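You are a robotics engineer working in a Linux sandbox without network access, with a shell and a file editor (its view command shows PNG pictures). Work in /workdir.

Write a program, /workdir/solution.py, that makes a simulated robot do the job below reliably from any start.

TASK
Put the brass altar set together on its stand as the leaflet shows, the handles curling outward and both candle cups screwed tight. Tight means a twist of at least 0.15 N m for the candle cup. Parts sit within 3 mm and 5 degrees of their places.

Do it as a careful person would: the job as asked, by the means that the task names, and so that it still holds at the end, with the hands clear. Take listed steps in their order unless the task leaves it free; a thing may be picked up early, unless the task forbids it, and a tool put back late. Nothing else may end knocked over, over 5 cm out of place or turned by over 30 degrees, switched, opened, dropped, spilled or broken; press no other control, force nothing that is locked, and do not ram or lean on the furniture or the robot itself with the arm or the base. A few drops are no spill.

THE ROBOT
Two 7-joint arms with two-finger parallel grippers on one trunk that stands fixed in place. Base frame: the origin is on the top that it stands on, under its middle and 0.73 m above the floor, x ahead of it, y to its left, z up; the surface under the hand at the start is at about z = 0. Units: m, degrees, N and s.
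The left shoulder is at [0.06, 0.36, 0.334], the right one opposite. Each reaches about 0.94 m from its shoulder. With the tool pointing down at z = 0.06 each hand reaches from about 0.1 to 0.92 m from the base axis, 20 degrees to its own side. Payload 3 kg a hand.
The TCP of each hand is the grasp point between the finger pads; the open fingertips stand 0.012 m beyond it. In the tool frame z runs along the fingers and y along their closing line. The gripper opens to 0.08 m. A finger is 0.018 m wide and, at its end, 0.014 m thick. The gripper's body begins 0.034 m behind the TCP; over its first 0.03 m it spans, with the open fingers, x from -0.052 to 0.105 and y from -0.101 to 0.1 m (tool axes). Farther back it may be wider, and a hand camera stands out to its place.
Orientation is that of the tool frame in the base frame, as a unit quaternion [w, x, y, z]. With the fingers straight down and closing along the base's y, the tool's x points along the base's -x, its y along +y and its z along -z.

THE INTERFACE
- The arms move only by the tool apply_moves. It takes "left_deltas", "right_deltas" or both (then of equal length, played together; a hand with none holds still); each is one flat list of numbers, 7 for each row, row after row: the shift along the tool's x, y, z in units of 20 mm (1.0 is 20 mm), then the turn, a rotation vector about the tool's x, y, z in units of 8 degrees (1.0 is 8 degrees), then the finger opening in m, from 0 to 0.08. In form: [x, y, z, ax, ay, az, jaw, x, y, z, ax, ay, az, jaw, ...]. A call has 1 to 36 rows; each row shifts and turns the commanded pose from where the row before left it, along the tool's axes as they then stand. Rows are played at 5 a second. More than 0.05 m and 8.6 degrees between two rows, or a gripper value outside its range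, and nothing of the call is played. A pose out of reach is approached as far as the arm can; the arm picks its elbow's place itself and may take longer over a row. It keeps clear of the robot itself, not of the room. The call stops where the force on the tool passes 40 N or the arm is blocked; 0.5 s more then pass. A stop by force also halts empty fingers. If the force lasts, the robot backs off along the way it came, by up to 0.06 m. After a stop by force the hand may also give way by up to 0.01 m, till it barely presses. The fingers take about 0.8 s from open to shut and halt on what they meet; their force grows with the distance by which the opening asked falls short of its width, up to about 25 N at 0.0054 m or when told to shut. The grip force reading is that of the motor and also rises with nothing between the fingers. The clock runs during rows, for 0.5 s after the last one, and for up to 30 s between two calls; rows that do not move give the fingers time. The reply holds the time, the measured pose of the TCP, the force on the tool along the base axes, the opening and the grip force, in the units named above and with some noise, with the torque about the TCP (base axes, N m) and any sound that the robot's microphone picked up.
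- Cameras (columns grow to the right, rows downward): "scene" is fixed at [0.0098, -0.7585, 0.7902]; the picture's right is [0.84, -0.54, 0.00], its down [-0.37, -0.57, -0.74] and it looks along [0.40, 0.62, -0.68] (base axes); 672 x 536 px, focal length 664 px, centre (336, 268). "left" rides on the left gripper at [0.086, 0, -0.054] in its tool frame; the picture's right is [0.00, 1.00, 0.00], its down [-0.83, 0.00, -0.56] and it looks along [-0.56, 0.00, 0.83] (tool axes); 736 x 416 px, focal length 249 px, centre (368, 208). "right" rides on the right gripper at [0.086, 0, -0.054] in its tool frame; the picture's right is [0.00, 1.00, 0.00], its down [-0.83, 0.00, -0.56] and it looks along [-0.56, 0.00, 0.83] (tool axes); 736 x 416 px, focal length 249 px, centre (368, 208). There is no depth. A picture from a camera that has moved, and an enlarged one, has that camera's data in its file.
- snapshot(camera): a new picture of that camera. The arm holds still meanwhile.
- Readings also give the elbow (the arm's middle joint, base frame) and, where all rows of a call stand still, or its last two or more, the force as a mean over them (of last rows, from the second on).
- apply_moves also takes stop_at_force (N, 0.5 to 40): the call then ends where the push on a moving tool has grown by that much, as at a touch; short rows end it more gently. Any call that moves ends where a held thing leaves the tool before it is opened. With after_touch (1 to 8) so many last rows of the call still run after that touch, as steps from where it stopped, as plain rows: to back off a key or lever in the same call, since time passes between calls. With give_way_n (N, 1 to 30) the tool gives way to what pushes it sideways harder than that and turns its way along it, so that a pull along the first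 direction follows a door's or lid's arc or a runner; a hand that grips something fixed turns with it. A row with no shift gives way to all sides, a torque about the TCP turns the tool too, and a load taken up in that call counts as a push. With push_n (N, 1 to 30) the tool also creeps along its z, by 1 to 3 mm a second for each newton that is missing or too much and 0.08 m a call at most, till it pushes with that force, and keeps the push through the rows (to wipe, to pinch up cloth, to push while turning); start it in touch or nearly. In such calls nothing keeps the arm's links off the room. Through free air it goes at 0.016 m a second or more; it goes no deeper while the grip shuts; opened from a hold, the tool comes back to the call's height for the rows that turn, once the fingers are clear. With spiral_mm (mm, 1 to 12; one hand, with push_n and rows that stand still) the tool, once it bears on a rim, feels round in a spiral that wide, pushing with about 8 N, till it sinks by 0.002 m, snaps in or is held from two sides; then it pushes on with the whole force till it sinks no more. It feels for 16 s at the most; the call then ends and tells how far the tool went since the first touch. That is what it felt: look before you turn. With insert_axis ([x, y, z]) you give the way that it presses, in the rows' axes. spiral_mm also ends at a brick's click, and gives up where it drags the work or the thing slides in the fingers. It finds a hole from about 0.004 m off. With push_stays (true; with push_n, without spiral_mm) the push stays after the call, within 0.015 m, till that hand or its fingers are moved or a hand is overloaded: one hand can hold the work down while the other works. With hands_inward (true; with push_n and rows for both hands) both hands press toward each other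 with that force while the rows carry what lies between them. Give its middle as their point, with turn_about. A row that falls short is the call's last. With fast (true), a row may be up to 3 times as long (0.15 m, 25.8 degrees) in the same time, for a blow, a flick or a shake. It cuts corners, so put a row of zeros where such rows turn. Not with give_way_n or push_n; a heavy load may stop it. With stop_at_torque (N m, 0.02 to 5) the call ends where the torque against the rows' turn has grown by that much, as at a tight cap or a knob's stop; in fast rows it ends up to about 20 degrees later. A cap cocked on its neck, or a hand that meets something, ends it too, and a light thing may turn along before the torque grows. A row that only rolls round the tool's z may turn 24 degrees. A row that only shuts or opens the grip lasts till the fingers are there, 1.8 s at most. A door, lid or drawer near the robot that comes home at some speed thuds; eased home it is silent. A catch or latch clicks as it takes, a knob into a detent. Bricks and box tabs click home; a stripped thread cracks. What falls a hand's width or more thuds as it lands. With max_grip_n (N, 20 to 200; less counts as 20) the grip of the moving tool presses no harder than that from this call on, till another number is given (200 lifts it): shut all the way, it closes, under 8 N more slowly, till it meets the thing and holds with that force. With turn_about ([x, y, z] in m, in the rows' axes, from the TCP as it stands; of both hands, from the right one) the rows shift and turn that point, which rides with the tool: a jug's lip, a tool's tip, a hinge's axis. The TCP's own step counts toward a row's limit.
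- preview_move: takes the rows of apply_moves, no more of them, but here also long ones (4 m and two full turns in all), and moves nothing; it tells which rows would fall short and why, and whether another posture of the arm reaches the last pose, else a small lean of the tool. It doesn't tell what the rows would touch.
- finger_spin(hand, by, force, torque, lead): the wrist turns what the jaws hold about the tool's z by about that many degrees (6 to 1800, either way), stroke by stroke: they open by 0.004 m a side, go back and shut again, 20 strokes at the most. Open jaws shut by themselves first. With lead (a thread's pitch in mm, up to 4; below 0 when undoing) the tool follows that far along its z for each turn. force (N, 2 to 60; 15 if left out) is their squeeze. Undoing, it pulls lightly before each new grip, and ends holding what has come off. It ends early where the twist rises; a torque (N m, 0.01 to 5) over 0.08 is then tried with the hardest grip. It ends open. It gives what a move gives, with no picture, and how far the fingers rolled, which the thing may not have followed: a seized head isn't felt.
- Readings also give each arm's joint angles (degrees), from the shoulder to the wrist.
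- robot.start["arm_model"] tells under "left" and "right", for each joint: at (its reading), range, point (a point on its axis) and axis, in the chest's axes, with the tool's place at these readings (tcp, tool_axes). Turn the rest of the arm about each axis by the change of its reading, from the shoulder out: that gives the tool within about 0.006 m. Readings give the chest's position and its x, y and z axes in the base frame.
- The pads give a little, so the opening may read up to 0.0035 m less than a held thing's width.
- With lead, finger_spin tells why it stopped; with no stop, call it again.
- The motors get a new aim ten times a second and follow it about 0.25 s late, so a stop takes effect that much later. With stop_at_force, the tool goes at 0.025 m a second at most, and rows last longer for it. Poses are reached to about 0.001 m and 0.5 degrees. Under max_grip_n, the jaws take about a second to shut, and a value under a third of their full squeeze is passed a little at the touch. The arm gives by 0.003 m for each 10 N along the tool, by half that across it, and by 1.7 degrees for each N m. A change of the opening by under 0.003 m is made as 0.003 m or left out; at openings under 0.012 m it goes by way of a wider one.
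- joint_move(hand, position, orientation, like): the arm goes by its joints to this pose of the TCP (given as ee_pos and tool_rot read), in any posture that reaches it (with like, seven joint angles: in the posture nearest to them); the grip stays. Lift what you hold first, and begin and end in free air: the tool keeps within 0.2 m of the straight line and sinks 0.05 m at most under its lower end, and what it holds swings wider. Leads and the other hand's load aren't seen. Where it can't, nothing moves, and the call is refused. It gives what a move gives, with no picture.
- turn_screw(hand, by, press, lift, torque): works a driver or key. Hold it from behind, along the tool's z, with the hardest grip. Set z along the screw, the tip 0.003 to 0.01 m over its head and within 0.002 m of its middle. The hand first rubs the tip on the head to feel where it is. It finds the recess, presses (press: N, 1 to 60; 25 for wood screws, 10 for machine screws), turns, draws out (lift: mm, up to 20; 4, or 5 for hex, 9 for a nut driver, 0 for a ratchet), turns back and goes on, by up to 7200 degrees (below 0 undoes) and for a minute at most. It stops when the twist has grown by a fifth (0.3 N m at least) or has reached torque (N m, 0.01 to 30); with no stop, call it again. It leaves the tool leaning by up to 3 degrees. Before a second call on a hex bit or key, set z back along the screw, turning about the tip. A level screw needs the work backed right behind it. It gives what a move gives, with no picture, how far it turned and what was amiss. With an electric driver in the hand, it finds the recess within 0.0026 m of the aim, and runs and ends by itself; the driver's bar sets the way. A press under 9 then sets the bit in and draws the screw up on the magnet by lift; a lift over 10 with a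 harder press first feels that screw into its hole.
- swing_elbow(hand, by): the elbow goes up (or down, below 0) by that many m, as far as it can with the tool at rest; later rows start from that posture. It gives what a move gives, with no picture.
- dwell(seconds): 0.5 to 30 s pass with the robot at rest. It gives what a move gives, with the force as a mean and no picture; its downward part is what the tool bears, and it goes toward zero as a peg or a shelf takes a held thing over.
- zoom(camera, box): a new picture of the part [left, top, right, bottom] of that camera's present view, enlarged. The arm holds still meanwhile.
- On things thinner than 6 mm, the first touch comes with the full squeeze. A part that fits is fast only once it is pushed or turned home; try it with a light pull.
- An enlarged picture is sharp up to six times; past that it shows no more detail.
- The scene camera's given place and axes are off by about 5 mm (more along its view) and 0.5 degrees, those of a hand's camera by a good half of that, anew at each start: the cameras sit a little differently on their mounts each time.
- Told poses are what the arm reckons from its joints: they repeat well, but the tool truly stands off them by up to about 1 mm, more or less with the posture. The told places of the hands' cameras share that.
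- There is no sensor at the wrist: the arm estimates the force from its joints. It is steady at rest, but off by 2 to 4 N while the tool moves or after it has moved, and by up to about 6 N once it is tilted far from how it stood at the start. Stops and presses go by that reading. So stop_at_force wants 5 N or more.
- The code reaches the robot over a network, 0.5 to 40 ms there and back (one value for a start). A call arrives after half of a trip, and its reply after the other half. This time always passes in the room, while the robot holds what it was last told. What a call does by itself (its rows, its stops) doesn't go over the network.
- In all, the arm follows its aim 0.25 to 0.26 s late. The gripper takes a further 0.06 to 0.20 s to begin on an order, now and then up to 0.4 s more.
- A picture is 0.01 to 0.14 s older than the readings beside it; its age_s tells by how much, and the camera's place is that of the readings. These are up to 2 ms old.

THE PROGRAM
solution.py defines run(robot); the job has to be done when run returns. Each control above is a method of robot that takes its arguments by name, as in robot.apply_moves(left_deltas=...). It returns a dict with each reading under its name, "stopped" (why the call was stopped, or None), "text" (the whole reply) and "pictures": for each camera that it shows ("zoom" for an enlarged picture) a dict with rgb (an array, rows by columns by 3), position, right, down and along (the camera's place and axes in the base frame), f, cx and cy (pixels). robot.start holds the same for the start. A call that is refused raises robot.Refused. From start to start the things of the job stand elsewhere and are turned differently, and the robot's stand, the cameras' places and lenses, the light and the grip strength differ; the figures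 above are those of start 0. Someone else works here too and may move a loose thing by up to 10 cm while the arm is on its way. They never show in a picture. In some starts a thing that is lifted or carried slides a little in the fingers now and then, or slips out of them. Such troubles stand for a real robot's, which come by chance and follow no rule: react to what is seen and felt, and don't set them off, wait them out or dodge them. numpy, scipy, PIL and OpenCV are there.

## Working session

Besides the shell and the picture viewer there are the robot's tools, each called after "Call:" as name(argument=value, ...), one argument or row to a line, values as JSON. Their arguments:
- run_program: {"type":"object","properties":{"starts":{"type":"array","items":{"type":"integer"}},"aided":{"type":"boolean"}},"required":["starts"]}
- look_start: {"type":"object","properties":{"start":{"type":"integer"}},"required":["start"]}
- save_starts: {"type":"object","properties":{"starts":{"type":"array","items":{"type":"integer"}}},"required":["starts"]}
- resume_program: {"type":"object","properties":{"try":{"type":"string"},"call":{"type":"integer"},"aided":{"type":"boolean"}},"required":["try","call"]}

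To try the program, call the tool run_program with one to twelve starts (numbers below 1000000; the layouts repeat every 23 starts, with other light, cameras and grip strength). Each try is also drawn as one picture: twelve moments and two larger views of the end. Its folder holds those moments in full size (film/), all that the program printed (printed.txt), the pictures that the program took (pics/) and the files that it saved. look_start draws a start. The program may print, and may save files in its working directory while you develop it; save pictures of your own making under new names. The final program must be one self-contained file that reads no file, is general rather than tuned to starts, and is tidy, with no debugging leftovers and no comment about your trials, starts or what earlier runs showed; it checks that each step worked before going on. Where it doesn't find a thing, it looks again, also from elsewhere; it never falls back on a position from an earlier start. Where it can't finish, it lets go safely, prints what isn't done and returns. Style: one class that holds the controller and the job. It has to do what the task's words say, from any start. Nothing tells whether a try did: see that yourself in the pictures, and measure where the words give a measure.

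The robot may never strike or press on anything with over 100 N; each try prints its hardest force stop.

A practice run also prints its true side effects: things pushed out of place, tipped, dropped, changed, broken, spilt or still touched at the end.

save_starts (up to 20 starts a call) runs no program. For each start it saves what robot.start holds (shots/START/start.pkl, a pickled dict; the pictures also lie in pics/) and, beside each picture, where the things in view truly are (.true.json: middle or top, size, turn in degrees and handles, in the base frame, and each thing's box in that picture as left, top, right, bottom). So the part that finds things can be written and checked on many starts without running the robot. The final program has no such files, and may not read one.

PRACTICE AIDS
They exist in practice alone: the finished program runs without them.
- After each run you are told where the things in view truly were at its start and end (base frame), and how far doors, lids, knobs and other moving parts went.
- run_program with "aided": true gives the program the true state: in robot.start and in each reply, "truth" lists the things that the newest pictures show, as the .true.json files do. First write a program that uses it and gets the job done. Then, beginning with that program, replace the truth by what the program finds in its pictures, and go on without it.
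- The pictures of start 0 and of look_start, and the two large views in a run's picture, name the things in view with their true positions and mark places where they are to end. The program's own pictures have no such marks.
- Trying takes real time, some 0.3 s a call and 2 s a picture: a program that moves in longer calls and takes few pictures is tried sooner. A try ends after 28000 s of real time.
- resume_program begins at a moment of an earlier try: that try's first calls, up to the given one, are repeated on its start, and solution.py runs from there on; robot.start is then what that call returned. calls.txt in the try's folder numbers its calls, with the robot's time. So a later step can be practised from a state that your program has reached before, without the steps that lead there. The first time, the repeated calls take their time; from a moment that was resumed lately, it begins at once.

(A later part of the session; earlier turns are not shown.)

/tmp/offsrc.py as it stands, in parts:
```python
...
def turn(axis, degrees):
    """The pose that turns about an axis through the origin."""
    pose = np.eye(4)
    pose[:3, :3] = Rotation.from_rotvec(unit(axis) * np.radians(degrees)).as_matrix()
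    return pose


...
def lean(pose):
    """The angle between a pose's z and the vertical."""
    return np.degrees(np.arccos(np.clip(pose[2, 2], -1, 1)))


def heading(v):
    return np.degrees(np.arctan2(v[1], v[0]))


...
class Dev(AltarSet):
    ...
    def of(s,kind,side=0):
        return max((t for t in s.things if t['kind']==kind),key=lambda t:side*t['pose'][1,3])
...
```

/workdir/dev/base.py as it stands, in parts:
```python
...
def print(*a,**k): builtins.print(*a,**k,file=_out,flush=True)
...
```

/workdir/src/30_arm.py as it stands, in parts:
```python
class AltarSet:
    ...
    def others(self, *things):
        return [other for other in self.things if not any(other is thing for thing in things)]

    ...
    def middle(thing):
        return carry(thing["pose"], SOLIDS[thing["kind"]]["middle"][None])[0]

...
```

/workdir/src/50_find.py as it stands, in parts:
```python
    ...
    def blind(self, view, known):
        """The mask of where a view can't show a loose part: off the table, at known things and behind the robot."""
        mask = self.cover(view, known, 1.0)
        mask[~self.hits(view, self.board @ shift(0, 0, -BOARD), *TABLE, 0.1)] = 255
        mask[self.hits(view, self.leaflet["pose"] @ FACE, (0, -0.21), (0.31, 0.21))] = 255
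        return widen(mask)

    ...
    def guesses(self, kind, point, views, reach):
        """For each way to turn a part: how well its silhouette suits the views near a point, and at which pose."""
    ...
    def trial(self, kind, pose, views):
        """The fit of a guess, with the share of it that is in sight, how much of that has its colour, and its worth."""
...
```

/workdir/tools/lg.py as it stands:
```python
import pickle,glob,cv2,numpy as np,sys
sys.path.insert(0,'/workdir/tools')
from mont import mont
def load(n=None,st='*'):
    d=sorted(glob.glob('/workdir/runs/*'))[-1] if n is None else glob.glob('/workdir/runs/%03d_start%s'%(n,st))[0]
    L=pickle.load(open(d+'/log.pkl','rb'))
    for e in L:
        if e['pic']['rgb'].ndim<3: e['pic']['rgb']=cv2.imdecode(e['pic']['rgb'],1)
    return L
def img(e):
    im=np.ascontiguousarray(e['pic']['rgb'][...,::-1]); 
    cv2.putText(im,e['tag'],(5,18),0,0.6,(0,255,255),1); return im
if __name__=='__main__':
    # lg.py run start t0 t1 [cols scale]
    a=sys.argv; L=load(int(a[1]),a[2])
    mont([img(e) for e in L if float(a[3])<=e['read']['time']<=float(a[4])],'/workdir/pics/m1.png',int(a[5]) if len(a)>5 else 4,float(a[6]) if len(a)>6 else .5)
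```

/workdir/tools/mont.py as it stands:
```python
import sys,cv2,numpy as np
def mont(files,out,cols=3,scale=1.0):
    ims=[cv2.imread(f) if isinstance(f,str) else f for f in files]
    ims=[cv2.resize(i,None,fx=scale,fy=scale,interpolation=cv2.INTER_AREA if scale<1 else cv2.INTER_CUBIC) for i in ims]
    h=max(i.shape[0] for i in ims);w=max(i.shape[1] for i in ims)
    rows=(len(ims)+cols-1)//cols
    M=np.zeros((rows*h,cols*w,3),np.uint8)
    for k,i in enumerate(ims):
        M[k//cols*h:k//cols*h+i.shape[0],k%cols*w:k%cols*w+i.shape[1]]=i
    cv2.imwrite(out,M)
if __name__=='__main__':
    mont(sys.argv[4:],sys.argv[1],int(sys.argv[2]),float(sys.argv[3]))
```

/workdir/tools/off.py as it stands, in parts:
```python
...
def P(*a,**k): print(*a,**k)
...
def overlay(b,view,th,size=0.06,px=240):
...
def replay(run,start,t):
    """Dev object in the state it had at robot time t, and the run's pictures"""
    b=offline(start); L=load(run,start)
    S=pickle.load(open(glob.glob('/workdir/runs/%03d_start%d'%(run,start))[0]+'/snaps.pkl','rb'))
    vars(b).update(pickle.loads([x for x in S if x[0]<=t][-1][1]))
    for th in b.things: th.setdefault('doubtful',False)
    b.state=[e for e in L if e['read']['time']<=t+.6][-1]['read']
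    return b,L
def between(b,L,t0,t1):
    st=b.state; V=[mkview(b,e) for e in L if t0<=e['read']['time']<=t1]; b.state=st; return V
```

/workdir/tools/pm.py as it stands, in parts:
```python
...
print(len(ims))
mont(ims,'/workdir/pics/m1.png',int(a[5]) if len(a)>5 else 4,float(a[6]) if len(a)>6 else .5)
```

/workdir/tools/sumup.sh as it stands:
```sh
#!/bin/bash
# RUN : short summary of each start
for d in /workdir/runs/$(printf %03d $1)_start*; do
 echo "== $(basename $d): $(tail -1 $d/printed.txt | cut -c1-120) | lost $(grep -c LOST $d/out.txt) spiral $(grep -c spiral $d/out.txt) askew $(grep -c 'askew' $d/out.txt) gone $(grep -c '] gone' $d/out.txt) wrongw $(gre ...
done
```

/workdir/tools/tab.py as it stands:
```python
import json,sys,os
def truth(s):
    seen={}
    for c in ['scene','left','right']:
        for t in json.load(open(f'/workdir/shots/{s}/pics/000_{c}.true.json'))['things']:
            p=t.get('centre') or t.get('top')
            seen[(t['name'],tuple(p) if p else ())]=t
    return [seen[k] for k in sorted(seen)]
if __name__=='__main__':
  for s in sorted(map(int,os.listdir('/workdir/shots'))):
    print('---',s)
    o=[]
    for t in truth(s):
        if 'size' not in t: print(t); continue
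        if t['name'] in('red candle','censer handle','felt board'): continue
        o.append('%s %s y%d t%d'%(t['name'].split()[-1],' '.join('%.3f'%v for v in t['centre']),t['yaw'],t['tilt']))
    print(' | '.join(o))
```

Call:
run_program(
  starts=[113,124,125,126,127,128,129,130,131,132,133,134],
  aided=true,
)

```text
start 113: the program ran to its end; ended at 1114 s after 712 calls; force stops 0; side effects: none; picture: runs/044_start113/film.png
truly, at the start (base frame, m): brass censer middle [0.628, 0.518, 0.042], turned 111.0 degrees; censer handle middle [0.45, 0.226, 0.049], turned 90.0 degrees; censer handle middle [0.45, 0.063, 0.049], turned -90.0 degrees; censer lid middle [0.326, -0.15, 0.04], turned 167.0 degrees; candlestick stem middle [0.294, 0.353, 0.045], turned -94.0 degrees; drip pan middle [0.25, 0.439, 0.021], turned -120.0 degrees; red candle middle [0.45, 0.305, 0.05], turned -90.0 degrees; candlestick stem middle [0.482, -0.215, 0.045], turned 81.0 degrees; drip pan middle [0.459, -0.293, 0.017], turned 71.0 degrees; red candle middle [0.45, -0.015, 0.05], turned -90.0 degrees; candle cup middle [0.456, 0.603, 0.018], turned 95.0 degrees; candle cup middle [0.39, -0.147, 0.026], turned 88.0 degrees; altar set leaflet middle [0.64, 0.145, 0.133], turned -90.0 degrees; felt board middle [0.375, 0.145, 0.014], turned -90.0 degrees; rosewood stand middle [0.335, 0.145, 0.085], turned -90.0 degrees
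truly, at the end (base frame, m): brass censer middle [0.334, 0.145, 0.081], turned -90.0 degrees; censer handle middle [0.334, 0.198, 0.13], turned 91.0 degrees; censer handle middle [0.335, 0.093, 0.13], turned -89.0 degrees; censer lid middle [0.334, 0.146, 0.152], turned -178.0 degrees; candlestick stem middle [0.335, 0.267, 0.097], turned -124.0 degrees; drip pan middle [0.334, 0.267, 0.139], turned -120.0 degrees; red candle middle [0.334, 0.266, 0.201], turned -67.0 degrees; candlestick stem middle [0.336, 0.023, 0.097], turned 82.0 degrees; drip pan middle [0.335, 0.023, 0.139], turned -76.0 degrees; red candle middle [0.335, 0.023, 0.201], turned -90.0 degrees; candle cup middle [0.335, 0.267, 0.164], turned -98.0 degrees; candle cup middle [0.335, 0.023, 0.164], turned -24.0 degrees
The altar set is assembled.

start 124: the program ran to its end; ended at 1110 s after 733 calls; force stops 0; side effects: none; picture: runs/044_start124/film.png
truly, at the start (base frame, m): brass censer middle [0.473, 0.27, 0.064], turned -90.0 degrees; censer handle middle [0.45, 0.077, 0.049], turned 90.0 degrees; censer handle middle [0.45, -0.087, 0.049], turned -90.0 degrees; censer lid middle [0.353, -0.391, 0.04], turned -97.0 degrees; candlestick stem middle [0.33, 0.215, 0.045], turned -90.0 degrees; drip pan middle [0.279, 0.289, 0.021], turned -35.0 degrees; red candle middle [0.45, 0.155, 0.05], turned -90.0 degrees; candlestick stem middle [0.357, -0.298, 0.045], turned -30.0 degrees; drip pan middle [0.476, -0.231, 0.021], turned 171.0 degrees; red candle middle [0.45, -0.165, 0.05], turned -90.0 degrees; candle cup middle [0.419, 0.386, 0.026], turned 58.0 degrees; candle cup middle [0.44, -0.384, 0.026], turned -124.0 degrees; altar set leaflet middle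 [0.64, -0.005, 0.133], turned -90.0 degrees; felt board middle [0.375, -0.005, 0.014], turned -90.0 degrees; rosewood stand middle [0.335, -0.005, 0.085], turned -90.0 degrees
truly, at the end (base frame, m): brass censer middle [0.334, -0.005, 0.081], turned -90.0 degrees; censer handle middle [0.334, 0.047, 0.13], turned 90.0 degrees; censer handle middle [0.334, -0.058, 0.13], turned -90.0 degrees; censer lid middle [0.334, -0.005, 0.152], turned -36.0 degrees; candlestick stem middle [0.335, 0.117, 0.097], turned -82.0 degrees; drip pan middle [0.335, 0.118, 0.139], turned -84.0 degrees; red candle middle [0.335, 0.117, 0.201], turned -105.0 degrees; candlestick stem middle [0.334, -0.127, 0.097], turned -52.0 degrees; drip pan middle [0.335, -0.127, 0.139], turned 156.0 degrees; red candle middle [0.335, -0.127, 0.201], turned -90.0 degrees; candle cup middle [0.335, 0.117, 0.164], turned -7.0 degrees; candle cup middle [0.335, -0.127, 0.164], turned -4.0 degrees; herb spinner crank middle [0.503, 0.735, 0.248], turned to -0.0 degrees (shut 0.0, open 360.0); lime middle [0.23, 0.68, 0.111], turned -80.0 degrees; kumquat middle [0.31, 0.68, 0.105], turned -93.0 degrees; sponge middle [0.25, 0.77, 0.106]
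truly, parts that move: herb spinner crank turns from 0 (shut) to 360 (open) degrees: -0 at the start, -0 to -0 on the way, -0 at the end
The altar set is assembled.

start 125: the program ran to its end; ended at 1221 s after 800 calls; force stops 0; side effects: none; picture: runs/044_start125/film.png
truly, at the start (base frame, m): brass censer middle [0.478, 0.315, 0.064], turned 92.0 degrees; censer handle middle [0.45, 0.077, 0.049], turned 90.0 degrees; censer handle middle [0.45, -0.087, 0.049], turned -90.0 degrees; censer lid middle [0.316, -0.428, 0.04], turned 14.0 degrees; candlestick stem middle [0.271, 0.195, 0.045], turned 155.0 degrees; drip pan middle [0.327, 0.378, 0.021], turned -2.0 degrees; red candle middle [0.45, 0.155, 0.05], turned -90.0 degrees; candlestick stem middle [0.51, -0.298, 0.045], turned -142.0 degrees; drip pan middle [0.411, -0.334, 0.021], turned -78.0 degrees; red candle middle [0.45, -0.165, 0.05], turned -90.0 degrees; candle cup middle [0.366, 0.261, 0.026], turned 3.0 degrees; candle cup middle [0.413, -0.237, 0.026], turned -111.0 degrees; altar set leaflet middle [0.64, -0.005, 0.133], turned -90.0 degrees
truly, at the end (base frame, m): brass censer middle [0.335, -0.005, 0.081], turned -90.0 degrees; censer handle middle [0.335, 0.048, 0.13], turned 90.0 degrees; censer handle middle [0.335, -0.058, 0.13], turned -90.0 degrees; censer lid middle [0.335, -0.006, 0.152], turned 91.0 degrees; candlestick stem middle [0.335, 0.117, 0.097], turned 139.0 degrees; drip pan middle [0.335, 0.116, 0.139], turned 58.0 degrees; red candle middle [0.335, 0.117, 0.201], turned -105.0 degrees; candlestick stem middle [0.334, -0.126, 0.097], turned -142.0 degrees; drip pan middle [0.335, -0.128, 0.139], turned -75.0 degrees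; red candle middle [0.334, -0.128, 0.201], turned -91.0 degrees; candle cup middle [0.335, 0.117, 0.164], turned 0.0 degrees; candle cup middle [0.335, -0.127, 0.164], turned -76.0 degrees; herb spinner crank middle [0.503, 0.735, 0.248], turned to -0.0 degrees (shut 0.0, open 360.0); lime middle [0.23, 0.68, 0.111], turned -80.0 degrees; kumquat middle [0.31, 0.68, 0.105], turned -93.0 degrees; sponge middle [0.25, 0.77, 0.106]
truly, parts that move: herb spinner crank turns from 0 (shut) to 360 (open) degrees: -0 at the start, -0 to -0 on the way, -0 at the end; spinner basket turns from 0 (shut) to 360 (open) degrees: -0 at the start, -0 to -0 on the way, -0 at the end
The altar set is assembled.

start 126: the program ran to its end; ended at 1076 s after 670 calls; force stops 0; side effects: none; picture: runs/044_start126/film.png
truly, at the start (base frame, m): brass censer middle [0.393, 0.342, 0.064], turned -153.0 degrees; censer handle middle [0.45, 0.176, 0.049], turned 90.0 degrees; censer handle middle [0.45, 0.013, 0.049], turned -90.0 degrees; censer lid middle [0.295, -0.125, 0.04], turned 65.0 degrees; candlestick stem middle [0.248, 0.279, 0.045], turned 154.0 degrees; drip pan middle [0.314, 0.535, 0.017], turned 51.0 degrees; red candle middle [0.45, 0.255, 0.05], turned -90.0 degrees; candlestick stem middle [0.397, -0.156, 0.045], turned 30.0 degrees; drip pan middle [0.467, -0.228, 0.021], turned 180.0 degrees; red candle middle [0.45, -0.065, 0.05], turned -90.0 degrees; candle cup middle [0.477, 0.47, 0.026], turned 63.0 degrees; candle cup middle [0.462, -0.132, 0.026], turned -142.0 degrees; altar set leaflet middle [0.64, 0.095, 0.133], turned -90.0 degrees; herb spinner crank middle [0.503, 0.835, 0.248], turned to -0.0 degrees (shut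 0.0, open 360.0); kumquat middle [0.31, 0.78, 0.105], turned -93.0 degrees; rosewood stand middle [0.335, 0.095, 0.085], turned -90.0 degrees
truly, at the end (base frame, m): brass censer middle [0.335, 0.095, 0.081], turned -90.0 degrees; censer handle middle [0.335, 0.147, 0.13], turned 90.0 degrees; censer handle middle [0.335, 0.042, 0.13], turned -90.0 degrees; censer lid middle [0.334, 0.095, 0.152], turned 80.0 degrees; candlestick stem middle [0.335, 0.217, 0.097], turned 172.0 degrees; drip pan middle [0.335, 0.218, 0.139], turned 104.0 degrees; red candle middle [0.335, 0.217, 0.201], turned -74.0 degrees; candlestick stem middle [0.335, -0.027, 0.097], turned 38.0 degrees; drip pan middle [0.335, -0.027, 0.139], turned -180.0 degrees; red candle middle [0.335, -0.027, 0.201], turned -75.0 degrees; candle cup middle [0.335, 0.217, 0.164], turned 48.0 degrees; candle cup middle [0.335, -0.027, 0.164], turned 2.0 degrees; herb spinner crank middle [0.503, 0.835, 0.248], turned to -0.0 degrees (shut 0.0, open 360.0); lime middle [0.23, 0.78, 0.111], turned -80.0 degrees; kumquat middle [0.31, 0.78, 0.105], turned -93.0 degrees
truly, parts that move: herb spinner crank turns from 0 (shut) to 360 (open) degrees: -0 at the start, -0 to -0 on the way, -0 at the end
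The altar set is assembled.

start 127: the program ran to its end; ended at 1151 s after 735 calls; force stops 1, the hardest at 40 N; side effects: none; picture: runs/044_start127/film.png
truly, at the start (base frame, m): brass censer middle [0.618, 0.387, 0.042], turned -112.0 degrees; censer handle middle [0.45, 0.226, 0.049], turned 90.0 degrees; censer handle middle [0.45, 0.063, 0.049], turned -90.0 degrees; censer lid middle [0.246, -0.125, 0.04], turned 119.0 degrees; candlestick stem middle [0.33, 0.365, 0.045], turned -90.0 degrees; drip pan middle [0.271, 0.477, 0.021], turned -40.0 degrees; red candle middle [0.45, 0.305, 0.05], turned -90.0 degrees; candlestick stem middle [0.473, -0.253, 0.045], turned 174.0 degrees; drip pan middle [0.359, -0.159, 0.021], turned -110.0 degrees; red candle middle [0.45, -0.015, 0.05], turned -90.0 degrees; candle cup middle [0.44, 0.537, 0.026], turned 179.0 degrees; candle cup middle [0.38, -0.282, 0.026], turned -8.0 degrees; altar set leaflet middle [0.637, 0.14, 0.133], turned -89.0 degrees; rosewood stand middle [0.335, 0.145, 0.085], turned -90.0 degrees; felt board middle [0.375, 0.145, 0.014], turned -90.0 degrees
truly, at the end (base frame, m): brass censer middle [0.334, 0.144, 0.081], turned -90.0 degrees; censer handle middle [0.334, 0.196, 0.13], turned 91.0 degrees; censer handle middle [0.334, 0.092, 0.13], turned -90.0 degrees; censer lid middle [0.333, 0.144, 0.152], turned 118.0 degrees; candlestick stem middle [0.335, 0.267, 0.097], turned -90.0 degrees; drip pan middle [0.334, 0.267, 0.139], turned -40.0 degrees; red candle middle [0.335, 0.267, 0.201], turned -68.0 degrees; candlestick stem middle [0.335, 0.022, 0.097], turned -156.0 degrees; drip pan middle [0.335, 0.022, 0.139], turned -79.0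 degrees; red candle middle [0.335, 0.022, 0.201], turned -91.0 degrees; candle cup middle [0.334, 0.267, 0.164], turned -14.0 degrees; candle cup middle [0.334, 0.023, 0.164], turned -65.0 degrees
The altar set is assembled.

start 128: the program ran to its end; ended at 1007 s after 662 calls; force stops 0; side effects: none; picture: runs/044_start128/film.png
truly, at the start (base frame, m): brass censer middle [0.373, 0.369, 0.064], turned 143.0 degrees; censer handle middle [0.45, 0.077, 0.049], turned 90.0 degrees; censer handle middle [0.45, -0.087, 0.049], turned -90.0 degrees; candlestick stem middle [0.347, 0.252, 0.045], turned 38.0 degrees; drip pan middle [0.245, 0.271, 0.021], turned 51.0 degrees; red candle middle [0.45, 0.155, 0.05], turned -90.0 degrees; candlestick stem middle [0.471, -0.312, 0.045], turned 48.0 degrees; drip pan middle [0.393, -0.326, 0.021], turned -7.0 degrees; red candle middle [0.45, -0.165, 0.05], turned -90.0 degrees; candle cup middle [0.486, 0.418, 0.026], turned -135.0 degrees; altar set leaflet middle [0.64, -0.005, 0.133], turned -90.0 degrees; felt board middle [0.375, -0.005, 0.014], turned -90.0 degrees; rosewood stand middle [0.335, -0.005, 0.085], turned -90.0 degrees
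truly, at the end (base frame, m): brass censer middle [0.335, -0.006, 0.081], turned -90.0 degrees; censer handle middle [0.335, 0.046, 0.13], turned 90.0 degrees; censer handle middle [0.335, -0.058, 0.13], turned -90.0 degrees; censer lid middle [0.334, -0.005, 0.152], turned 158.0 degrees; candlestick stem middle [0.335, 0.118, 0.097], turned 23.0 degrees; drip pan middle [0.335, 0.117, 0.139], turned 6.0 degrees; red candle middle [0.335, 0.117, 0.201], turned -105.0 degrees; candlestick stem middle [0.334, -0.126, 0.097], turned 22.0 degrees; drip pan middle [0.335, -0.127, 0.139], turned 8.0 degrees; red candle middle [0.335, -0.127, 0.201], turned -90.0 degrees; candle cup middle [0.335, 0.117, 0.164], turned 35.0 degrees; candle cup middle [0.335, -0.127, 0.164], turned 120.0 degrees
truly, parts that move: herb spinner crank turns from 0 (shut) to 360 (open) degrees: -0 at the start, -0 to -0 on the way, -0 at the end
The altar set is assembled.

start 129: the program ran to its end; ended at 1537 s after 981 calls; force stops 0; side effects: none; picture: runs/044_start129/film.png
truly, at the start (base frame, m): brass censer middle [0.441, 0.401, 0.064], turned 89.0 degrees; censer handle middle [0.45, 0.176, 0.049], turned 90.0 degrees; censer handle middle [0.45, 0.013, 0.049], turned -90.0 degrees; candlestick stem middle [0.287, 0.509, 0.045], turned -131.0 degrees; drip pan middle [0.312, 0.345, 0.021], turned 71.0 degrees; red candle middle [0.45, 0.255, 0.05], turned -90.0 degrees; candlestick stem middle [0.462, -0.14, 0.045], turned 134.0 degrees; drip pan middle [0.36, -0.135, 0.021], turned 115.0 degrees; red candle middle [0.45, -0.065, 0.05], turned -90.0 degrees; candle cup middle [0.365, 0.549, 0.014], turned 111.0 degrees; candle cup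 middle [0.405, -0.366, 0.014], turned -78.0 degrees; altar set leaflet middle [0.641, 0.128, 0.133], turned -90.0 degrees; rosewood stand middle [0.335, 0.095, 0.085], turned -90.0 degrees; felt board middle [0.375, 0.095, 0.014], turned -90.0 degrees
truly, at the end (base frame, m): brass censer middle [0.334, 0.095, 0.081], turned -90.0 degrees; censer handle middle [0.334, 0.147, 0.13], turned 90.0 degrees; censer handle middle [0.334, 0.042, 0.13], turned -90.0 degrees; censer lid middle [0.333, 0.095, 0.152], turned 18.0 degrees; candlestick stem middle [0.335, 0.217, 0.097], turned -150.0 degrees; drip pan middle [0.335, 0.217, 0.139], turned 84.0 degrees; red candle middle [0.335, 0.217, 0.201], turned -75.0 degrees; candlestick stem middle [0.334, -0.027, 0.097], turned 127.0 degrees; drip pan middle [0.335, -0.027, 0.139], turned 115.0 degrees; red candle middle [0.335, -0.027, 0.201], turned -75.0 degrees; candle cup middle [0.335, 0.217, 0.164], turned 91.0 degrees; candle cup middle [0.335, -0.027, 0.164], turned 3.0 degrees
truly, parts that move: herb spinner crank turns from 0 (shut) to 360 (open) degrees: -0 at the start, -0 to -0 on the way, -0 at the end
The altar set is assembled.

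start 130: the program ran to its end; ended at 1032 s after 695 calls; force stops 0; side effects: none; picture: runs/044_start130/film.png
truly, at the start (base frame, m): brass censer middle [0.485, 0.385, 0.064], turned 70.0 degrees; censer handle middle [0.45, 0.127, 0.049], turned 90.0 degrees; censer handle middle [0.45, -0.037, 0.049], turned -90.0 degrees; censer lid middle [0.31, -0.402, 0.034], turned 139.0 degrees; candlestick stem middle [0.254, 0.399, 0.045], turned 32.0 degrees; drip pan middle [0.266, 0.333, 0.021], turned -84.0 degrees; red candle middle [0.45, 0.205, 0.05], turned -90.0 degrees; candlestick stem middle [0.359, -0.226, 0.045], turned -38.0 degrees; drip pan middle [0.447, -0.349, 0.021], turned -2.0 degrees; red candle middle [0.45, -0.115, 0.05], turned -90.0 degrees; candle cup middle [0.37, 0.434, 0.026], turned 171.0 degrees; candle cup middle [0.379, -0.284, 0.026], turned -114.0 degrees; altar set leaflet middle [0.642, 0.028, 0.133], turned -90.0 degrees; rosewood stand middle [0.335, 0.045, 0.085], turned -90.0 degrees; felt board middle [0.375, 0.045, 0.014], turned -90.0 degrees
truly, at the end (base frame, m): brass censer middle [0.336, 0.046, 0.081], turned -90.0 degrees; censer handle middle [0.336, 0.098, 0.13], turned 90.0 degrees; censer handle middle [0.336, -0.007, 0.13], turned -90.0 degrees; censer lid middle [0.335, 0.045, 0.152], turned -152.0 degrees; candlestick stem middle [0.337, 0.167, 0.097], turned -7.0 degrees; drip pan middle [0.335, 0.167, 0.139], turned -53.0 degrees; red candle middle [0.336, 0.167, 0.201], turned -105.0 degrees; candlestick stem middle [0.334, -0.077, 0.097], turned -38.0 degrees; drip pan middle [0.335, -0.076, 0.139], turned 43.0 degrees; red candle middle [0.335, -0.076, 0.201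], turned -90.0 degrees; candle cup middle [0.336, 0.167, 0.164], turned -28.0 degrees; candle cup middle [0.334, -0.077, 0.164], turned -23.0 degrees; lime middle [0.23, 0.73, 0.111], turned -80.0 degrees; kumquat middle [0.31, 0.73, 0.105], turned -93.0 degrees; sponge middle [0.25, 0.82, 0.106]
The altar set is assembled.

start 131: the program ran to its end; ended at 985 s after 651 calls; force stops 0; side effects: none; picture: runs/044_start131/film.png
truly, at the start (base frame, m): brass censer middle [0.479, 0.442, 0.064], turned 64.0 degrees; censer handle middle [0.45, 0.177, 0.049], turned 90.0 degrees; censer handle middle [0.45, 0.013, 0.049], turned -90.0 degrees; censer lid middle [0.298, -0.138, 0.04], turned -49.0 degrees; candlestick stem middle [0.274, 0.487, 0.045], turned 153.0 degrees; drip pan middle [0.256, 0.335, 0.021], turned 124.0 degrees; red candle middle [0.45, 0.255, 0.05], turned -90.0 degrees; candlestick stem middle [0.453, -0.141, 0.045], turned -169.0 degrees; drip pan middle [0.497, -0.245, 0.021], turned -81.0 degrees; red candle middle [0.45, -0.065, 0.05], turned -90.0 degrees; candle cup middle [0.372, 0.433, 0.026], turned 23.0 degrees; candle cup middle [0.368, -0.175, 0.026], turned 174.0 degrees; altar set leaflet middle [0.64, 0.095, 0.133], turned -90.0 degrees; felt board middle [0.375, 0.095, 0.014], turned -90.0 degrees
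truly, at the end (base frame, m): brass censer middle [0.334, 0.095, 0.081], turned -90.0 degrees; censer handle middle [0.334, 0.147, 0.13], turned 90.0 degrees; censer handle middle [0.334, 0.042, 0.13], turned -90.0 degrees; censer lid middle [0.333, 0.095, 0.152], turned -35.0 degrees; candlestick stem middle [0.334, 0.217, 0.097], turned 130.0 degrees; drip pan middle [0.335, 0.216, 0.139], turned 124.0 degrees; red candle middle [0.335, 0.216, 0.201], turned -75.0 degrees; candlestick stem middle [0.334, -0.027, 0.097], turned -143.0 degrees; drip pan middle [0.334, -0.027, 0.139], turned -67.0 degrees; red candle middle [0.335, -0.027, 0.201], turned -75.0 degrees; candle cup middle [0.335, 0.217, 0.164], turned 30.0 degrees; candle cup middle [0.335, -0.027, 0.164], turned -23.0 degrees
The altar set is assembled.

start 132: the program ran to its end; ended at 1127 s after 729 calls; force stops 0; side effects: none; picture: runs/044_start132/film.png
truly, at the start (base frame, m): brass censer middle [0.448, 0.423, 0.064], turned 4.0 degrees; censer handle middle [0.45, 0.227, 0.049], turned 90.0 degrees; censer handle middle [0.45, 0.063, 0.049], turned -90.0 degrees; censer lid middle [0.286, -0.113, 0.04], turned -96.0 degrees; candlestick stem middle [0.317, 0.456, 0.045], turned -67.0 degrees; drip pan middle [0.262, 0.377, 0.021], turned 106.0 degrees; red candle middle [0.45, 0.305, 0.05], turned -90.0 degrees; candlestick stem middle [0.499, -0.213, 0.045], turned 81.0 degrees; drip pan middle [0.409, -0.203, 0.021], turned -26.0 degrees; red candle middle [0.45, -0.015, 0.05], turned -90.0 degrees; candle cup middle [0.327, 0.617, 0.014], turned -47.0 degrees; candle cup middle [0.375, -0.303, 0.014], turned -176.0 degrees; altar set leaflet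 middle [0.64, 0.145, 0.133], turned -90.0 degrees; rosewood stand middle [0.335, 0.145, 0.085], turned -90.0 degrees; felt board middle [0.375, 0.145, 0.014], turned -90.0 degrees
truly, at the end (base frame, m): brass censer middle [0.335, 0.145, 0.081], turned -89.0 degrees; censer handle middle [0.334, 0.197, 0.13], turned 91.0 degrees; censer handle middle [0.336, 0.092, 0.13], turned -89.0 degrees; censer lid middle [0.335, 0.145, 0.152], turned -66.0 degrees; candlestick stem middle [0.336, 0.267, 0.097], turned -74.0 degrees; drip pan middle [0.334, 0.267, 0.139], turned 106.0 degrees; red candle middle [0.335, 0.267, 0.201], turned -60.0 degrees; candlestick stem middle [0.335, 0.022, 0.097], turned 82.0 degrees; drip pan middle [0.335, 0.022, 0.139], turned -15.0 degrees; red candle middle [0.335, 0.023, 0.201], turned -90.0 degrees; candle cup middle [0.335, 0.267, 0.164], turned 180.0 degrees; candle cup middle [0.335, 0.023, 0.164], turned -72.0 degrees
truly, parts that move: herb spinner crank turns from 0 (shut) to 360 (open) degrees: -0 at the start, -0 to -0 on the way, -0 at the end
The altar set is assembled.

start 133: the program ran to its end; ended at 1056 s after 700 calls; force stops 0; side effects: none; picture: runs/044_start133/film.png
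truly, at the start (base frame, m): brass censer middle [0.485, 0.356, 0.064], turned -8.0 degrees; censer handle middle [0.45, 0.076, 0.049], turned 90.0 degrees; censer handle middle [0.45, -0.087, 0.049], turned -90.0 degrees; censer lid middle [0.327, -0.376, 0.04], turned -55.0 degrees; candlestick stem middle [0.245, -0.077, 0.045], turned 136.0 degrees; drip pan middle [0.262, 0.291, 0.021], turned -98.0 degrees; red candle middle [0.45, 0.155, 0.05], turned -90.0 degrees; candlestick stem middle [0.437, -0.278, 0.045], turned -93.0 degrees; drip pan middle [0.506, -0.29, 0.022], turned 88.0 degrees; red candle middle [0.45, -0.165, 0.05], turned -90.0 degrees; candle cup middle [0.405, 0.235, 0.026], turned -65.0 degrees; candle cup middle [0.497, -0.402, 0.026], turned -16.0 degrees; altar set leaflet middle [0.64, -0.005, 0.133], turned -90.0 degrees; rosewood stand middle [0.335, -0.005, 0.085], turned -90.0 degrees; felt board middle [0.375, -0.005, 0.014], turned -90.0 degrees
truly, at the end (base frame, m): brass censer middle [0.334, -0.005, 0.081], turned -89.0 degrees; censer handle middle [0.334, 0.047, 0.13], turned 91.0 degrees; censer handle middle [0.335, -0.057, 0.13], turned -89.0 degrees; censer lid middle [0.334, -0.005, 0.152], turned 6.0 degrees; candlestick stem middle [0.334, 0.118, 0.097], turned -15.0 degrees; drip pan middle [0.335, 0.118, 0.139], turned -142.0 degrees; red candle middle [0.334, 0.117, 0.201], turned -105.0 degrees; candlestick stem middle [0.335, -0.127, 0.097], turned -112.0 degrees; drip pan middle [0.334, -0.126, 0.139], turned 58.0 degrees; red candle middle [0.335, -0.127, 0.201], turned -89.0 degrees; candle cup middle [0.335, 0.117, 0.164], turned 33.0 degrees; candle cup middle [0.335, -0.127, 0.164], turned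 -73.0 degrees; herb spinner crank middle [0.503, 0.735, 0.248], turned to -0.0 degrees (shut 0.0, open 360.0); lime middle [0.23, 0.68, 0.111], turned -80.0 degrees; kumquat middle [0.31, 0.68, 0.105], turned -93.0 degrees; sponge middle [0.25, 0.77, 0.106]
truly, parts that move: herb spinner crank turns from 0 (shut) to 360 (open) degrees: -0 at the start, -0 to -0 on the way, -0 at the end
The altar set is assembled.

start 134: the program ran to its end; ended at 1068 s after 701 calls; force stops 0; side effects: none; picture: runs/044_start134/film.png
truly, at the start (base frame, m): brass censer middle [0.615, 0.397, 0.042], turned 75.0 degrees; censer handle middle [0.4, 0.177, 0.049], turned 90.0 degrees; censer handle middle [0.4, 0.013, 0.049], turned -90.0 degrees; candlestick stem middle [0.221, 0.407, 0.045], turned -74.0 degrees; drip pan middle [0.213, 0.476, 0.021], turned 5.0 degrees; red candle middle [0.4, 0.255, 0.05], turned -90.0 degrees; candlestick stem middle [0.458, -0.285, 0.045], turned 36.0 degrees; drip pan middle [0.414, -0.214, 0.021], turned 85.0 degrees; red candle middle [0.4, -0.065, 0.05], turned -90.0 degrees; candle cup middle [0.375, 0.562, 0.014], turned 38.0 degrees; candle cup middle [0.394, -0.317, 0.026], turned 76.0 degrees; altar set leaflet middle [0.59, 0.095, 0.133], turned -90.0 degrees
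truly, at the end (base frame, m): brass censer middle [0.284, 0.094, 0.081], turned -90.0 degrees; censer handle middle [0.284, 0.146, 0.13], turned 90.0 degrees; censer handle middle [0.284, 0.042, 0.13], turned -91.0 degrees; censer lid middle [0.283, 0.094, 0.152], turned 130.0 degrees; candlestick stem middle [0.285, 0.217, 0.097], turned -75.0 degrees; drip pan middle [0.285, 0.216, 0.139], turned 35.0 degrees; red candle middle [0.284, 0.217, 0.201], turned -135.0 degrees; candlestick stem middle [0.283, -0.027, 0.097], turned 34.0 degrees; drip pan middle [0.284, -0.027, 0.139], turned 84.0 degrees; red candle middle [0.284, -0.027, 0.201], turned -75.0 degrees; candle cup middle [0.285, 0.217, 0.164], turned 159.0 degrees; candle cup middle [0.284, -0.027, 0.164], turned -28.0 degrees
The altar set is assembled.
```

```bash
cd /workdir && cp final_v2.py solution.py; tools/sumup.sh 44 | cut -c8-20,48-200; grep -c CAUGHT runs/044*/out.txt | grep -v ":0"; grep -B6 -A4 "passed its\|blocked" runs/044_start127/out.txt | cut -c1-210
```

```text
start113: Thelost 0 spiral 0 askew 6 gone 0 wrongw 0 stopped 0 refused 0 lowered 0 seatNone 0 notthere 0
start124: Thelost 1 spiral 0 askew 10 gone 0 wrongw 0 stopped 0 refused 0 lowered 0 seatNone 0 notthere 1
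start125: Thelost 2 spiral 0 askew 8 gone 0 wrongw 0 stopped 2 refused 0 lowered 0 seatNone 0 notthere 2
start126: Thelost 0 spiral 1 askew 4 gone 0 wrongw 0 stopped 0 refused 0 lowered 0 seatNone 0 notthere 0
start127: Thelost 0 spiral 0 askew 5 gone 0 wrongw 0 stopped 0 refused 0 lowered 0 seatNone 0 notthere 0
start128: Thelost 0 spiral 0 askew 7 gone 0 wrongw 0 stopped 0 refused 0 lowered 0 seatNone 0 notthere 0
start129: Thelost 1 spiral 5 askew 6 gone 0 wrongw 0 stopped 0 refused 0 lowered 1 seatNone 0 notthere 1
start130: Thelost 0 spiral 0 askew 10 gone 0 wrongw 0 stopped 0 refused 0 lowered 0 seatNone 0 notthere 0
start131: Thelost 0 spiral 0 askew 6 gone 0 wrongw 0 stopped 0 refused 0 lowered 0 seatNone 0 notthere 0
start132: Thelost 0 spiral 0 askew 6 gone 0 wrongw 0 stopped 0 refused 0 lowered 0 seatNone 0 notthere 1
start133: Thelost 0 spiral 0 askew 9 gone 1 wrongw 0 stopped 0 refused 0 lowered 0 seatNone 0 notthere 0
start134: Thelost 0 spiral 0 askew 5 gone 0 wrongw 0 stopped 0 refused 1 lowered 0 seatNone 0 notthere 0
```

```bash
cd /workdir && cat > /tmp/t12.py <<'E'
exec(open('/workdir/tools/off.py').read())
for d in sorted(glob.glob('/workdir/runs/044_*')):
    S=pickle.load(open(d+'/snaps.pkl','rb')); last=0
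    for i,(t,x) in enumerate(S):
        n=pickle.loads(x)['bumps']
        if n!=last: print(d[-3:],'call',i,'t',S[i-1][0],t,n); last=n
E
python3 /tmp/t12.py; grep -v "^\[.*\] \(spot\|measure\|plan\)" runs/044_start129/out.txt | grep -B4 -A3 "spiral" | cut -c1-150 | head -60; grep refused runs/044_start134/out.txt | cut -c1-200
```

```text
127 call 185 t 279.7 280.7 1
[204 597] carry 0.2
[209 609] in hand censer 0.89 230 foot [-0.079 -0.021 -0.12 ] [-0.049  0.005  0.062] w 0.0513
[213 617] pressed [0.1 0.5 6.4] miss [-0.3  0.1 -0.1] left [0.337 0.095 0.131] F [-1.7, 1.9, 0.5] w 0.0513 q [ 39   3   2 147  11  49  18] stopped in 
[214 620] pressed [0.2 0.5 6.4] miss [-0.3  0.1 -0.1] left [0.337 0.095 0.131] F [-1.7, 1.8, 0.5] w 0.0513 q [ 39   3   2 147  11  49  17] stopped in 
[231 674] spiral [2.289 1.283 6.239]  left [0.34  0.096 0.131] F [-2.3, 2.5, 7.4] w 0.0513 q [ 37   4   3 146  10  49  17] 
[233 678] pressed [1.9 0.8 6.2] miss [-0.3  0.1 -0.1] left [0.339 0.095 0.131] F [-1.0, 0.6, 0.0] w 0.0513 q [ 37   3   3 146  11  49  18] stopped in 
[236 685] lifted left [0.34  0.095 0.157] F [0.0, 1.0, -3.1] w 0.0513 q [ 37   0   3 146  10  53  18] 
[241 696] in hand censer 0.89 380 foot [-0.081 -0.019 -0.227] [ 0.093 -0.008 -0.094] w 0.0513
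[241 696] carry 0.2
[246 706] in hand censer 0.91 232 foot [ 0.004 -0.043 -0.137] [-0.041  0.012  0.063] w 0.0513
[250 713] pressed [-0.2 -0.1  7. ] miss [-0.2  0.2  0.3] left [0.336 0.095 0.131] F [-1.2, 0.2, 0.4] w 0.0513 q [ 37   3   4 147  12  49  17] stopped 
[251 716] pressed [ 0.1 -0.   6.9] miss [-0.2  0.2  0.3] left [0.337 0.095 0.131] F [-1.1, 0.4, -0.4] w 0.0513 q [ 37   3   4 147  12  49  17] stopped
[268 774] spiral [-0.412  0.976  6.671]  left [0.336 0.096 0.131] F [-4.5, 1.1, 6.9] w 0.0513 q [ 36   3   5 147  11  49  17] 
[269 778] pressed [-0.8  0.9  6.6] miss [-0.2  0.2  0.3] left [0.336 0.096 0.131] F [-2.3, -0.2, -0.9] w 0.0513 q [ 36   3   5 147  11  49  18] stoppe
[272 781] lifted left [0.336 0.096 0.157] F [-1.1, -0.5, -4.8] w 0.0513 q [ 35  -1   5 146  11  53  18] 
[277 791] in hand censer 0.91 381 foot [-0.167  0.074 -0.096] [ 0.042 -0.015 -0.084] w 0.0513
[277 791] carry 0.2
[282 800] in hand censer 0.94 231 foot [ 0.024  0.043 -0.122] [-0.08   0.017  0.05 ] w 0.0513
[286 807] pressed [ 0.1 -0.1  6.9] miss [ 0.4  0.2 -0.1] left [0.336 0.094 0.131] F [-1.0, 1.2, -1.0] w 0.0513 q [ 38   3   3 147  11  49  17] stopped
[287 810] pressed [0.6 0.  6.9] miss [ 0.4  0.2 -0.1] left [0.337 0.095 0.131] F [-1.2, 0.8, -1.8] w 0.0513 q [ 38   3   3 147  11  49  17] stopped in
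[304 864] spiral [0.058 1.812 7.308]  left [0.336 0.096 0.131] F [-4.5, -0.6, 7.7] w 0.0513 q [ 37   3   4 147  11  49  16] 
[305 868] pressed [-0.3  1.7  7.1] miss [ 0.4  0.2 -0.1] left [0.336 0.096 0.131] F [-1.5, 2.1, 0.6] w 0.0513 q [ 37   3   4 147  11  49  17] stopped 
[308 872] lifted left [0.336 0.097 0.156] F [-2.0, 2.4, -2.4] w 0.0513 q [ 36  -1   4 147  11  53  18] 
[313 882] in hand censer 0.89 381 foot [-0.166 -0.045  0.074] [ 0.048 -0.015 -0.045] w 0.0513
[313 882] carry 0.2
[318 892] in hand censer 0.93 233 foot [ 0.008 -0.013 -0.135] [-0.051  0.015  0.063] w 0.0513
[322 901] pressed [-0.2  0.3  6.7] miss [-0.1  0.  -0.3] left [0.336 0.095 0.131] F [0.5, -0.6, -0.3] w 0.0513 q [ 39   3   2 147  11  48  17] stopped
[323 904] pressed [-0.2  0.2  6.7] miss [-0.1  0.  -0.3] left [0.336 0.095 0.131] F [0.4, -0.5, 0.0] w 0.0513 q [ 39   3   2 147  11  48  17] stopped 
[340 969] spiral [ 1.005 -0.166  6.25 ]  left [0.338 0.094 0.13 ] F [0.3, 3.6, 5.4] w 0.0513 q [ 38   3   3 146  11  49  17] 
[341 973] pressed [ 0.7 -0.4  6.3] miss [-0.1  0.  -0.3] left [0.337 0.094 0.131] F [-1.3, 1.1, -0.3] w 0.0513 q [ 37   4   4 146  11  49  17] stopped
[344 977] lifted left [0.338 0.094 0.157] F [-2.5, 0.9, -3.5] w 0.0513 q [ 37   0   4 146  10  53  18] 
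[349 987] in hand censer 0.89 380 foot [-0.271 -0.021  0.107] [ 0.069 -0.022 -0.052] w 0.0513
[349 987] carry 0.2
[354 998] in hand censer 0.92 230 foot [ 0.003  0.018 -0.117] [-0.068  0.013  0.059] w 0.0513
[359 1007] pressed [-0.5  0.1  6.5] miss [-0.5 -0.2 -0.1] left [0.336 0.095 0.131] F [-0.2, 1.6, -0.2] w 0.0513 q [ 38   3   3 147  11  49  17] stoppe
[360 1011] pressed [-0.6 -0.   6.5] miss [-0.5 -0.2 -0.1] left [0.336 0.095 0.131] F [-0.3, 1.4, -0.8] w 0.0513 q [ 38   3   3 147  11  49  17] stoppe
[377 1071] spiral [1.535 0.579 6.668]  left [0.338 0.096 0.131] F [-0.5, 2.7, 1.7] w 0.0513 q [ 37   3   4 146  10  49  17] 
[378 1074] pressed [1.2 0.3 6.7] miss [-0.5 -0.2 -0.1] left [0.338 0.095 0.131] F [-1.1, 1.6, 0.2] w 0.0513 q [ 36   3   4 147  11  49  17] stopped in
[381 1078] lifted left [0.338 0.096 0.156] F [0.0, 1.1, -4.1] w 0.0513 q [ 36   0   4 146  10  53  18] 
[387 1089] in hand censer 0.92 385 foot [ 0.04  -0.017  0.12 ] [ 0.08  -0.001 -0.078] w 0.0513
[383 838] travel refused: it found no way there; nothing moved
```

```bash
cd /workdir && grep "censer" runs/044_start129/out.txt | grep -v "in hand" | cut -c1-190 | head -16; grep "^\[2[78][0-9] " runs/044_start127/out.txt | cut -c1-190; sed -n '183,187p' runs/044_start127/calls.txt
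```

```text
[104 177] spot [0.448 0.417 0.036] censer 0.75 0.89 5 censer1 18790/0.75/1.00 censer1 18788/0.75/1.00 censer1 17829/0.61/1.00
[171 547] ======= censer 0
[186 567] inspect censer [0.441 0.401 0.065] 3 censer 0.90 0.92 [0.441 0.401 0.012] lean 0.2 censer0 11147/0.90/1.00 censer0 11128/0.91/1.00 censer0 11127/0.91/1.00
[186 572] plan censer 2 1 0.3 0.3
[193 576] approach censer left 20 open 0.06899999999999999 cost 0.0
[194 578] measure censer 0.98 490 [ 0.097  0.129 -0.024] 0.2
[403 1111] inspect censer [0.47  0.395 0.063] 3 censer 0.88 0.93 [0.469 0.395 0.012] lean 0.1 censer0 11347/0.88/0.99 censer0 11362/0.87/0.99 censer0 11362/0.87/0.99
[403 1115] plan censer 2 1 0.4 0.4
[412 1119] approach censer left 20 open 0.06899999999999999 cost 0.1
[413 1121] measure censer 0.98 368 [-0.161  0.219  0.366] 0.2
[426 1136] LOST censer
[426 1137] measure censer 0.00 0 [0. 0. 0.] 0.0
[434 1148] measure censer 0.00 1204 [-0.001 -0.001 -0.001] 0.0
[434 1148] not there censer
[460 1180] spot [0.507 0.34  0.032] censer 0.49 0.86 5 censer67 14666/0.49/0.86 censer68 14665/0.50/0.86 censer67 14668/0.49/0.86
[460 1181] spot [0.496 0.305 0.017] censer 0.18 0.62 2 censer176 147/0.18/0.12 censer157 76/0.19/0.08 censer172 15/0.12/0.11
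[273 655] approach censer left 20 open 0.06899999999999999 cost 0.3
[274 657] measure censer 0.94 491 [-0.271 -0.328 -0.276] 0.2
[280 663] at grip None [ 0.041  0.308 -1.683]
[284 670] lifted left [0.469 0.421 0.167] F [2.1, -1.0, -8.6] w 0.0513 q [ -9  -6   3 155 -39  31 -73] 
[284 671] in hand censer 0.79 352 foot [-0.91  -0.49   1.476] [ 0.037 -0.024  0.001] w 0.0513
[284 671] carry 0.7
183 278.6 s apply_moves
184 279.7 s apply_moves
185 280.7 s apply_moves
186 282.5 s apply_moves
187 284.1 s apply_moves
```

```bash
cd /workdir && cat > /tmp/t13.py <<'E'
exec(open('/workdir/tools/off.py').read())
np.set_printoptions(precision=2,suppress=True,linewidth=160)
b,L=replay(44,129,190); b.note=lambda *a:0
th=b.of('censer'); P(heading(th['pose'][:3,0]),[t for t in [e for e in L if e['read']['time']<187][-1]['truth'] if 'brass censer' in t['name']][0]['yaw']+90)
V=between(b,L,172,186.4); P(len(V))
for v in V: v['blind']=b.blind(v,b.others(th))
b.tried=[]; ims=[]
for a in (0,180):
    f=b.trial('censer',th['pose']@turn(Z,a),V); P(a,f['match'],f['count'],f['fill'],f['worth']*1e6/2.25)
    old=th['pose']; th['pose']=f['pose']; ims+=[overlay(b,v,th,.075,330) for v in V]; th['pose']=old
th['doubtful']=True
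G=b.guesses('censer',b.middle(th),V,.035)
P([(round(s),round(lean(p)),round(heading(p[:3,0]))) for s,k,p in G[:14]])
mont(ims,'/workdir/pics/m1.png',3,1)
E
python3 /tmp/t13.py
```

```text
-1.1303863397588825 179.0
4
0 0.0 0 0.9118951076851737 4393.72948460426
180 0.5277777777777778 36 0.9069270413832533 12024.259154770856
[(12113, 0, 0), (12100, 0, 180), (10883, 0, -15), (10856, 0, 165), (10800, 0, 15), (10778, 0, -165), (10690, 0, -150), (10687, 0, 30), (10680, 0, -135), (10647, 0, 45), (10549, 0, -120), (10534, 0, -30), (10529, 0, 60), (10524, 0, 150)]
```

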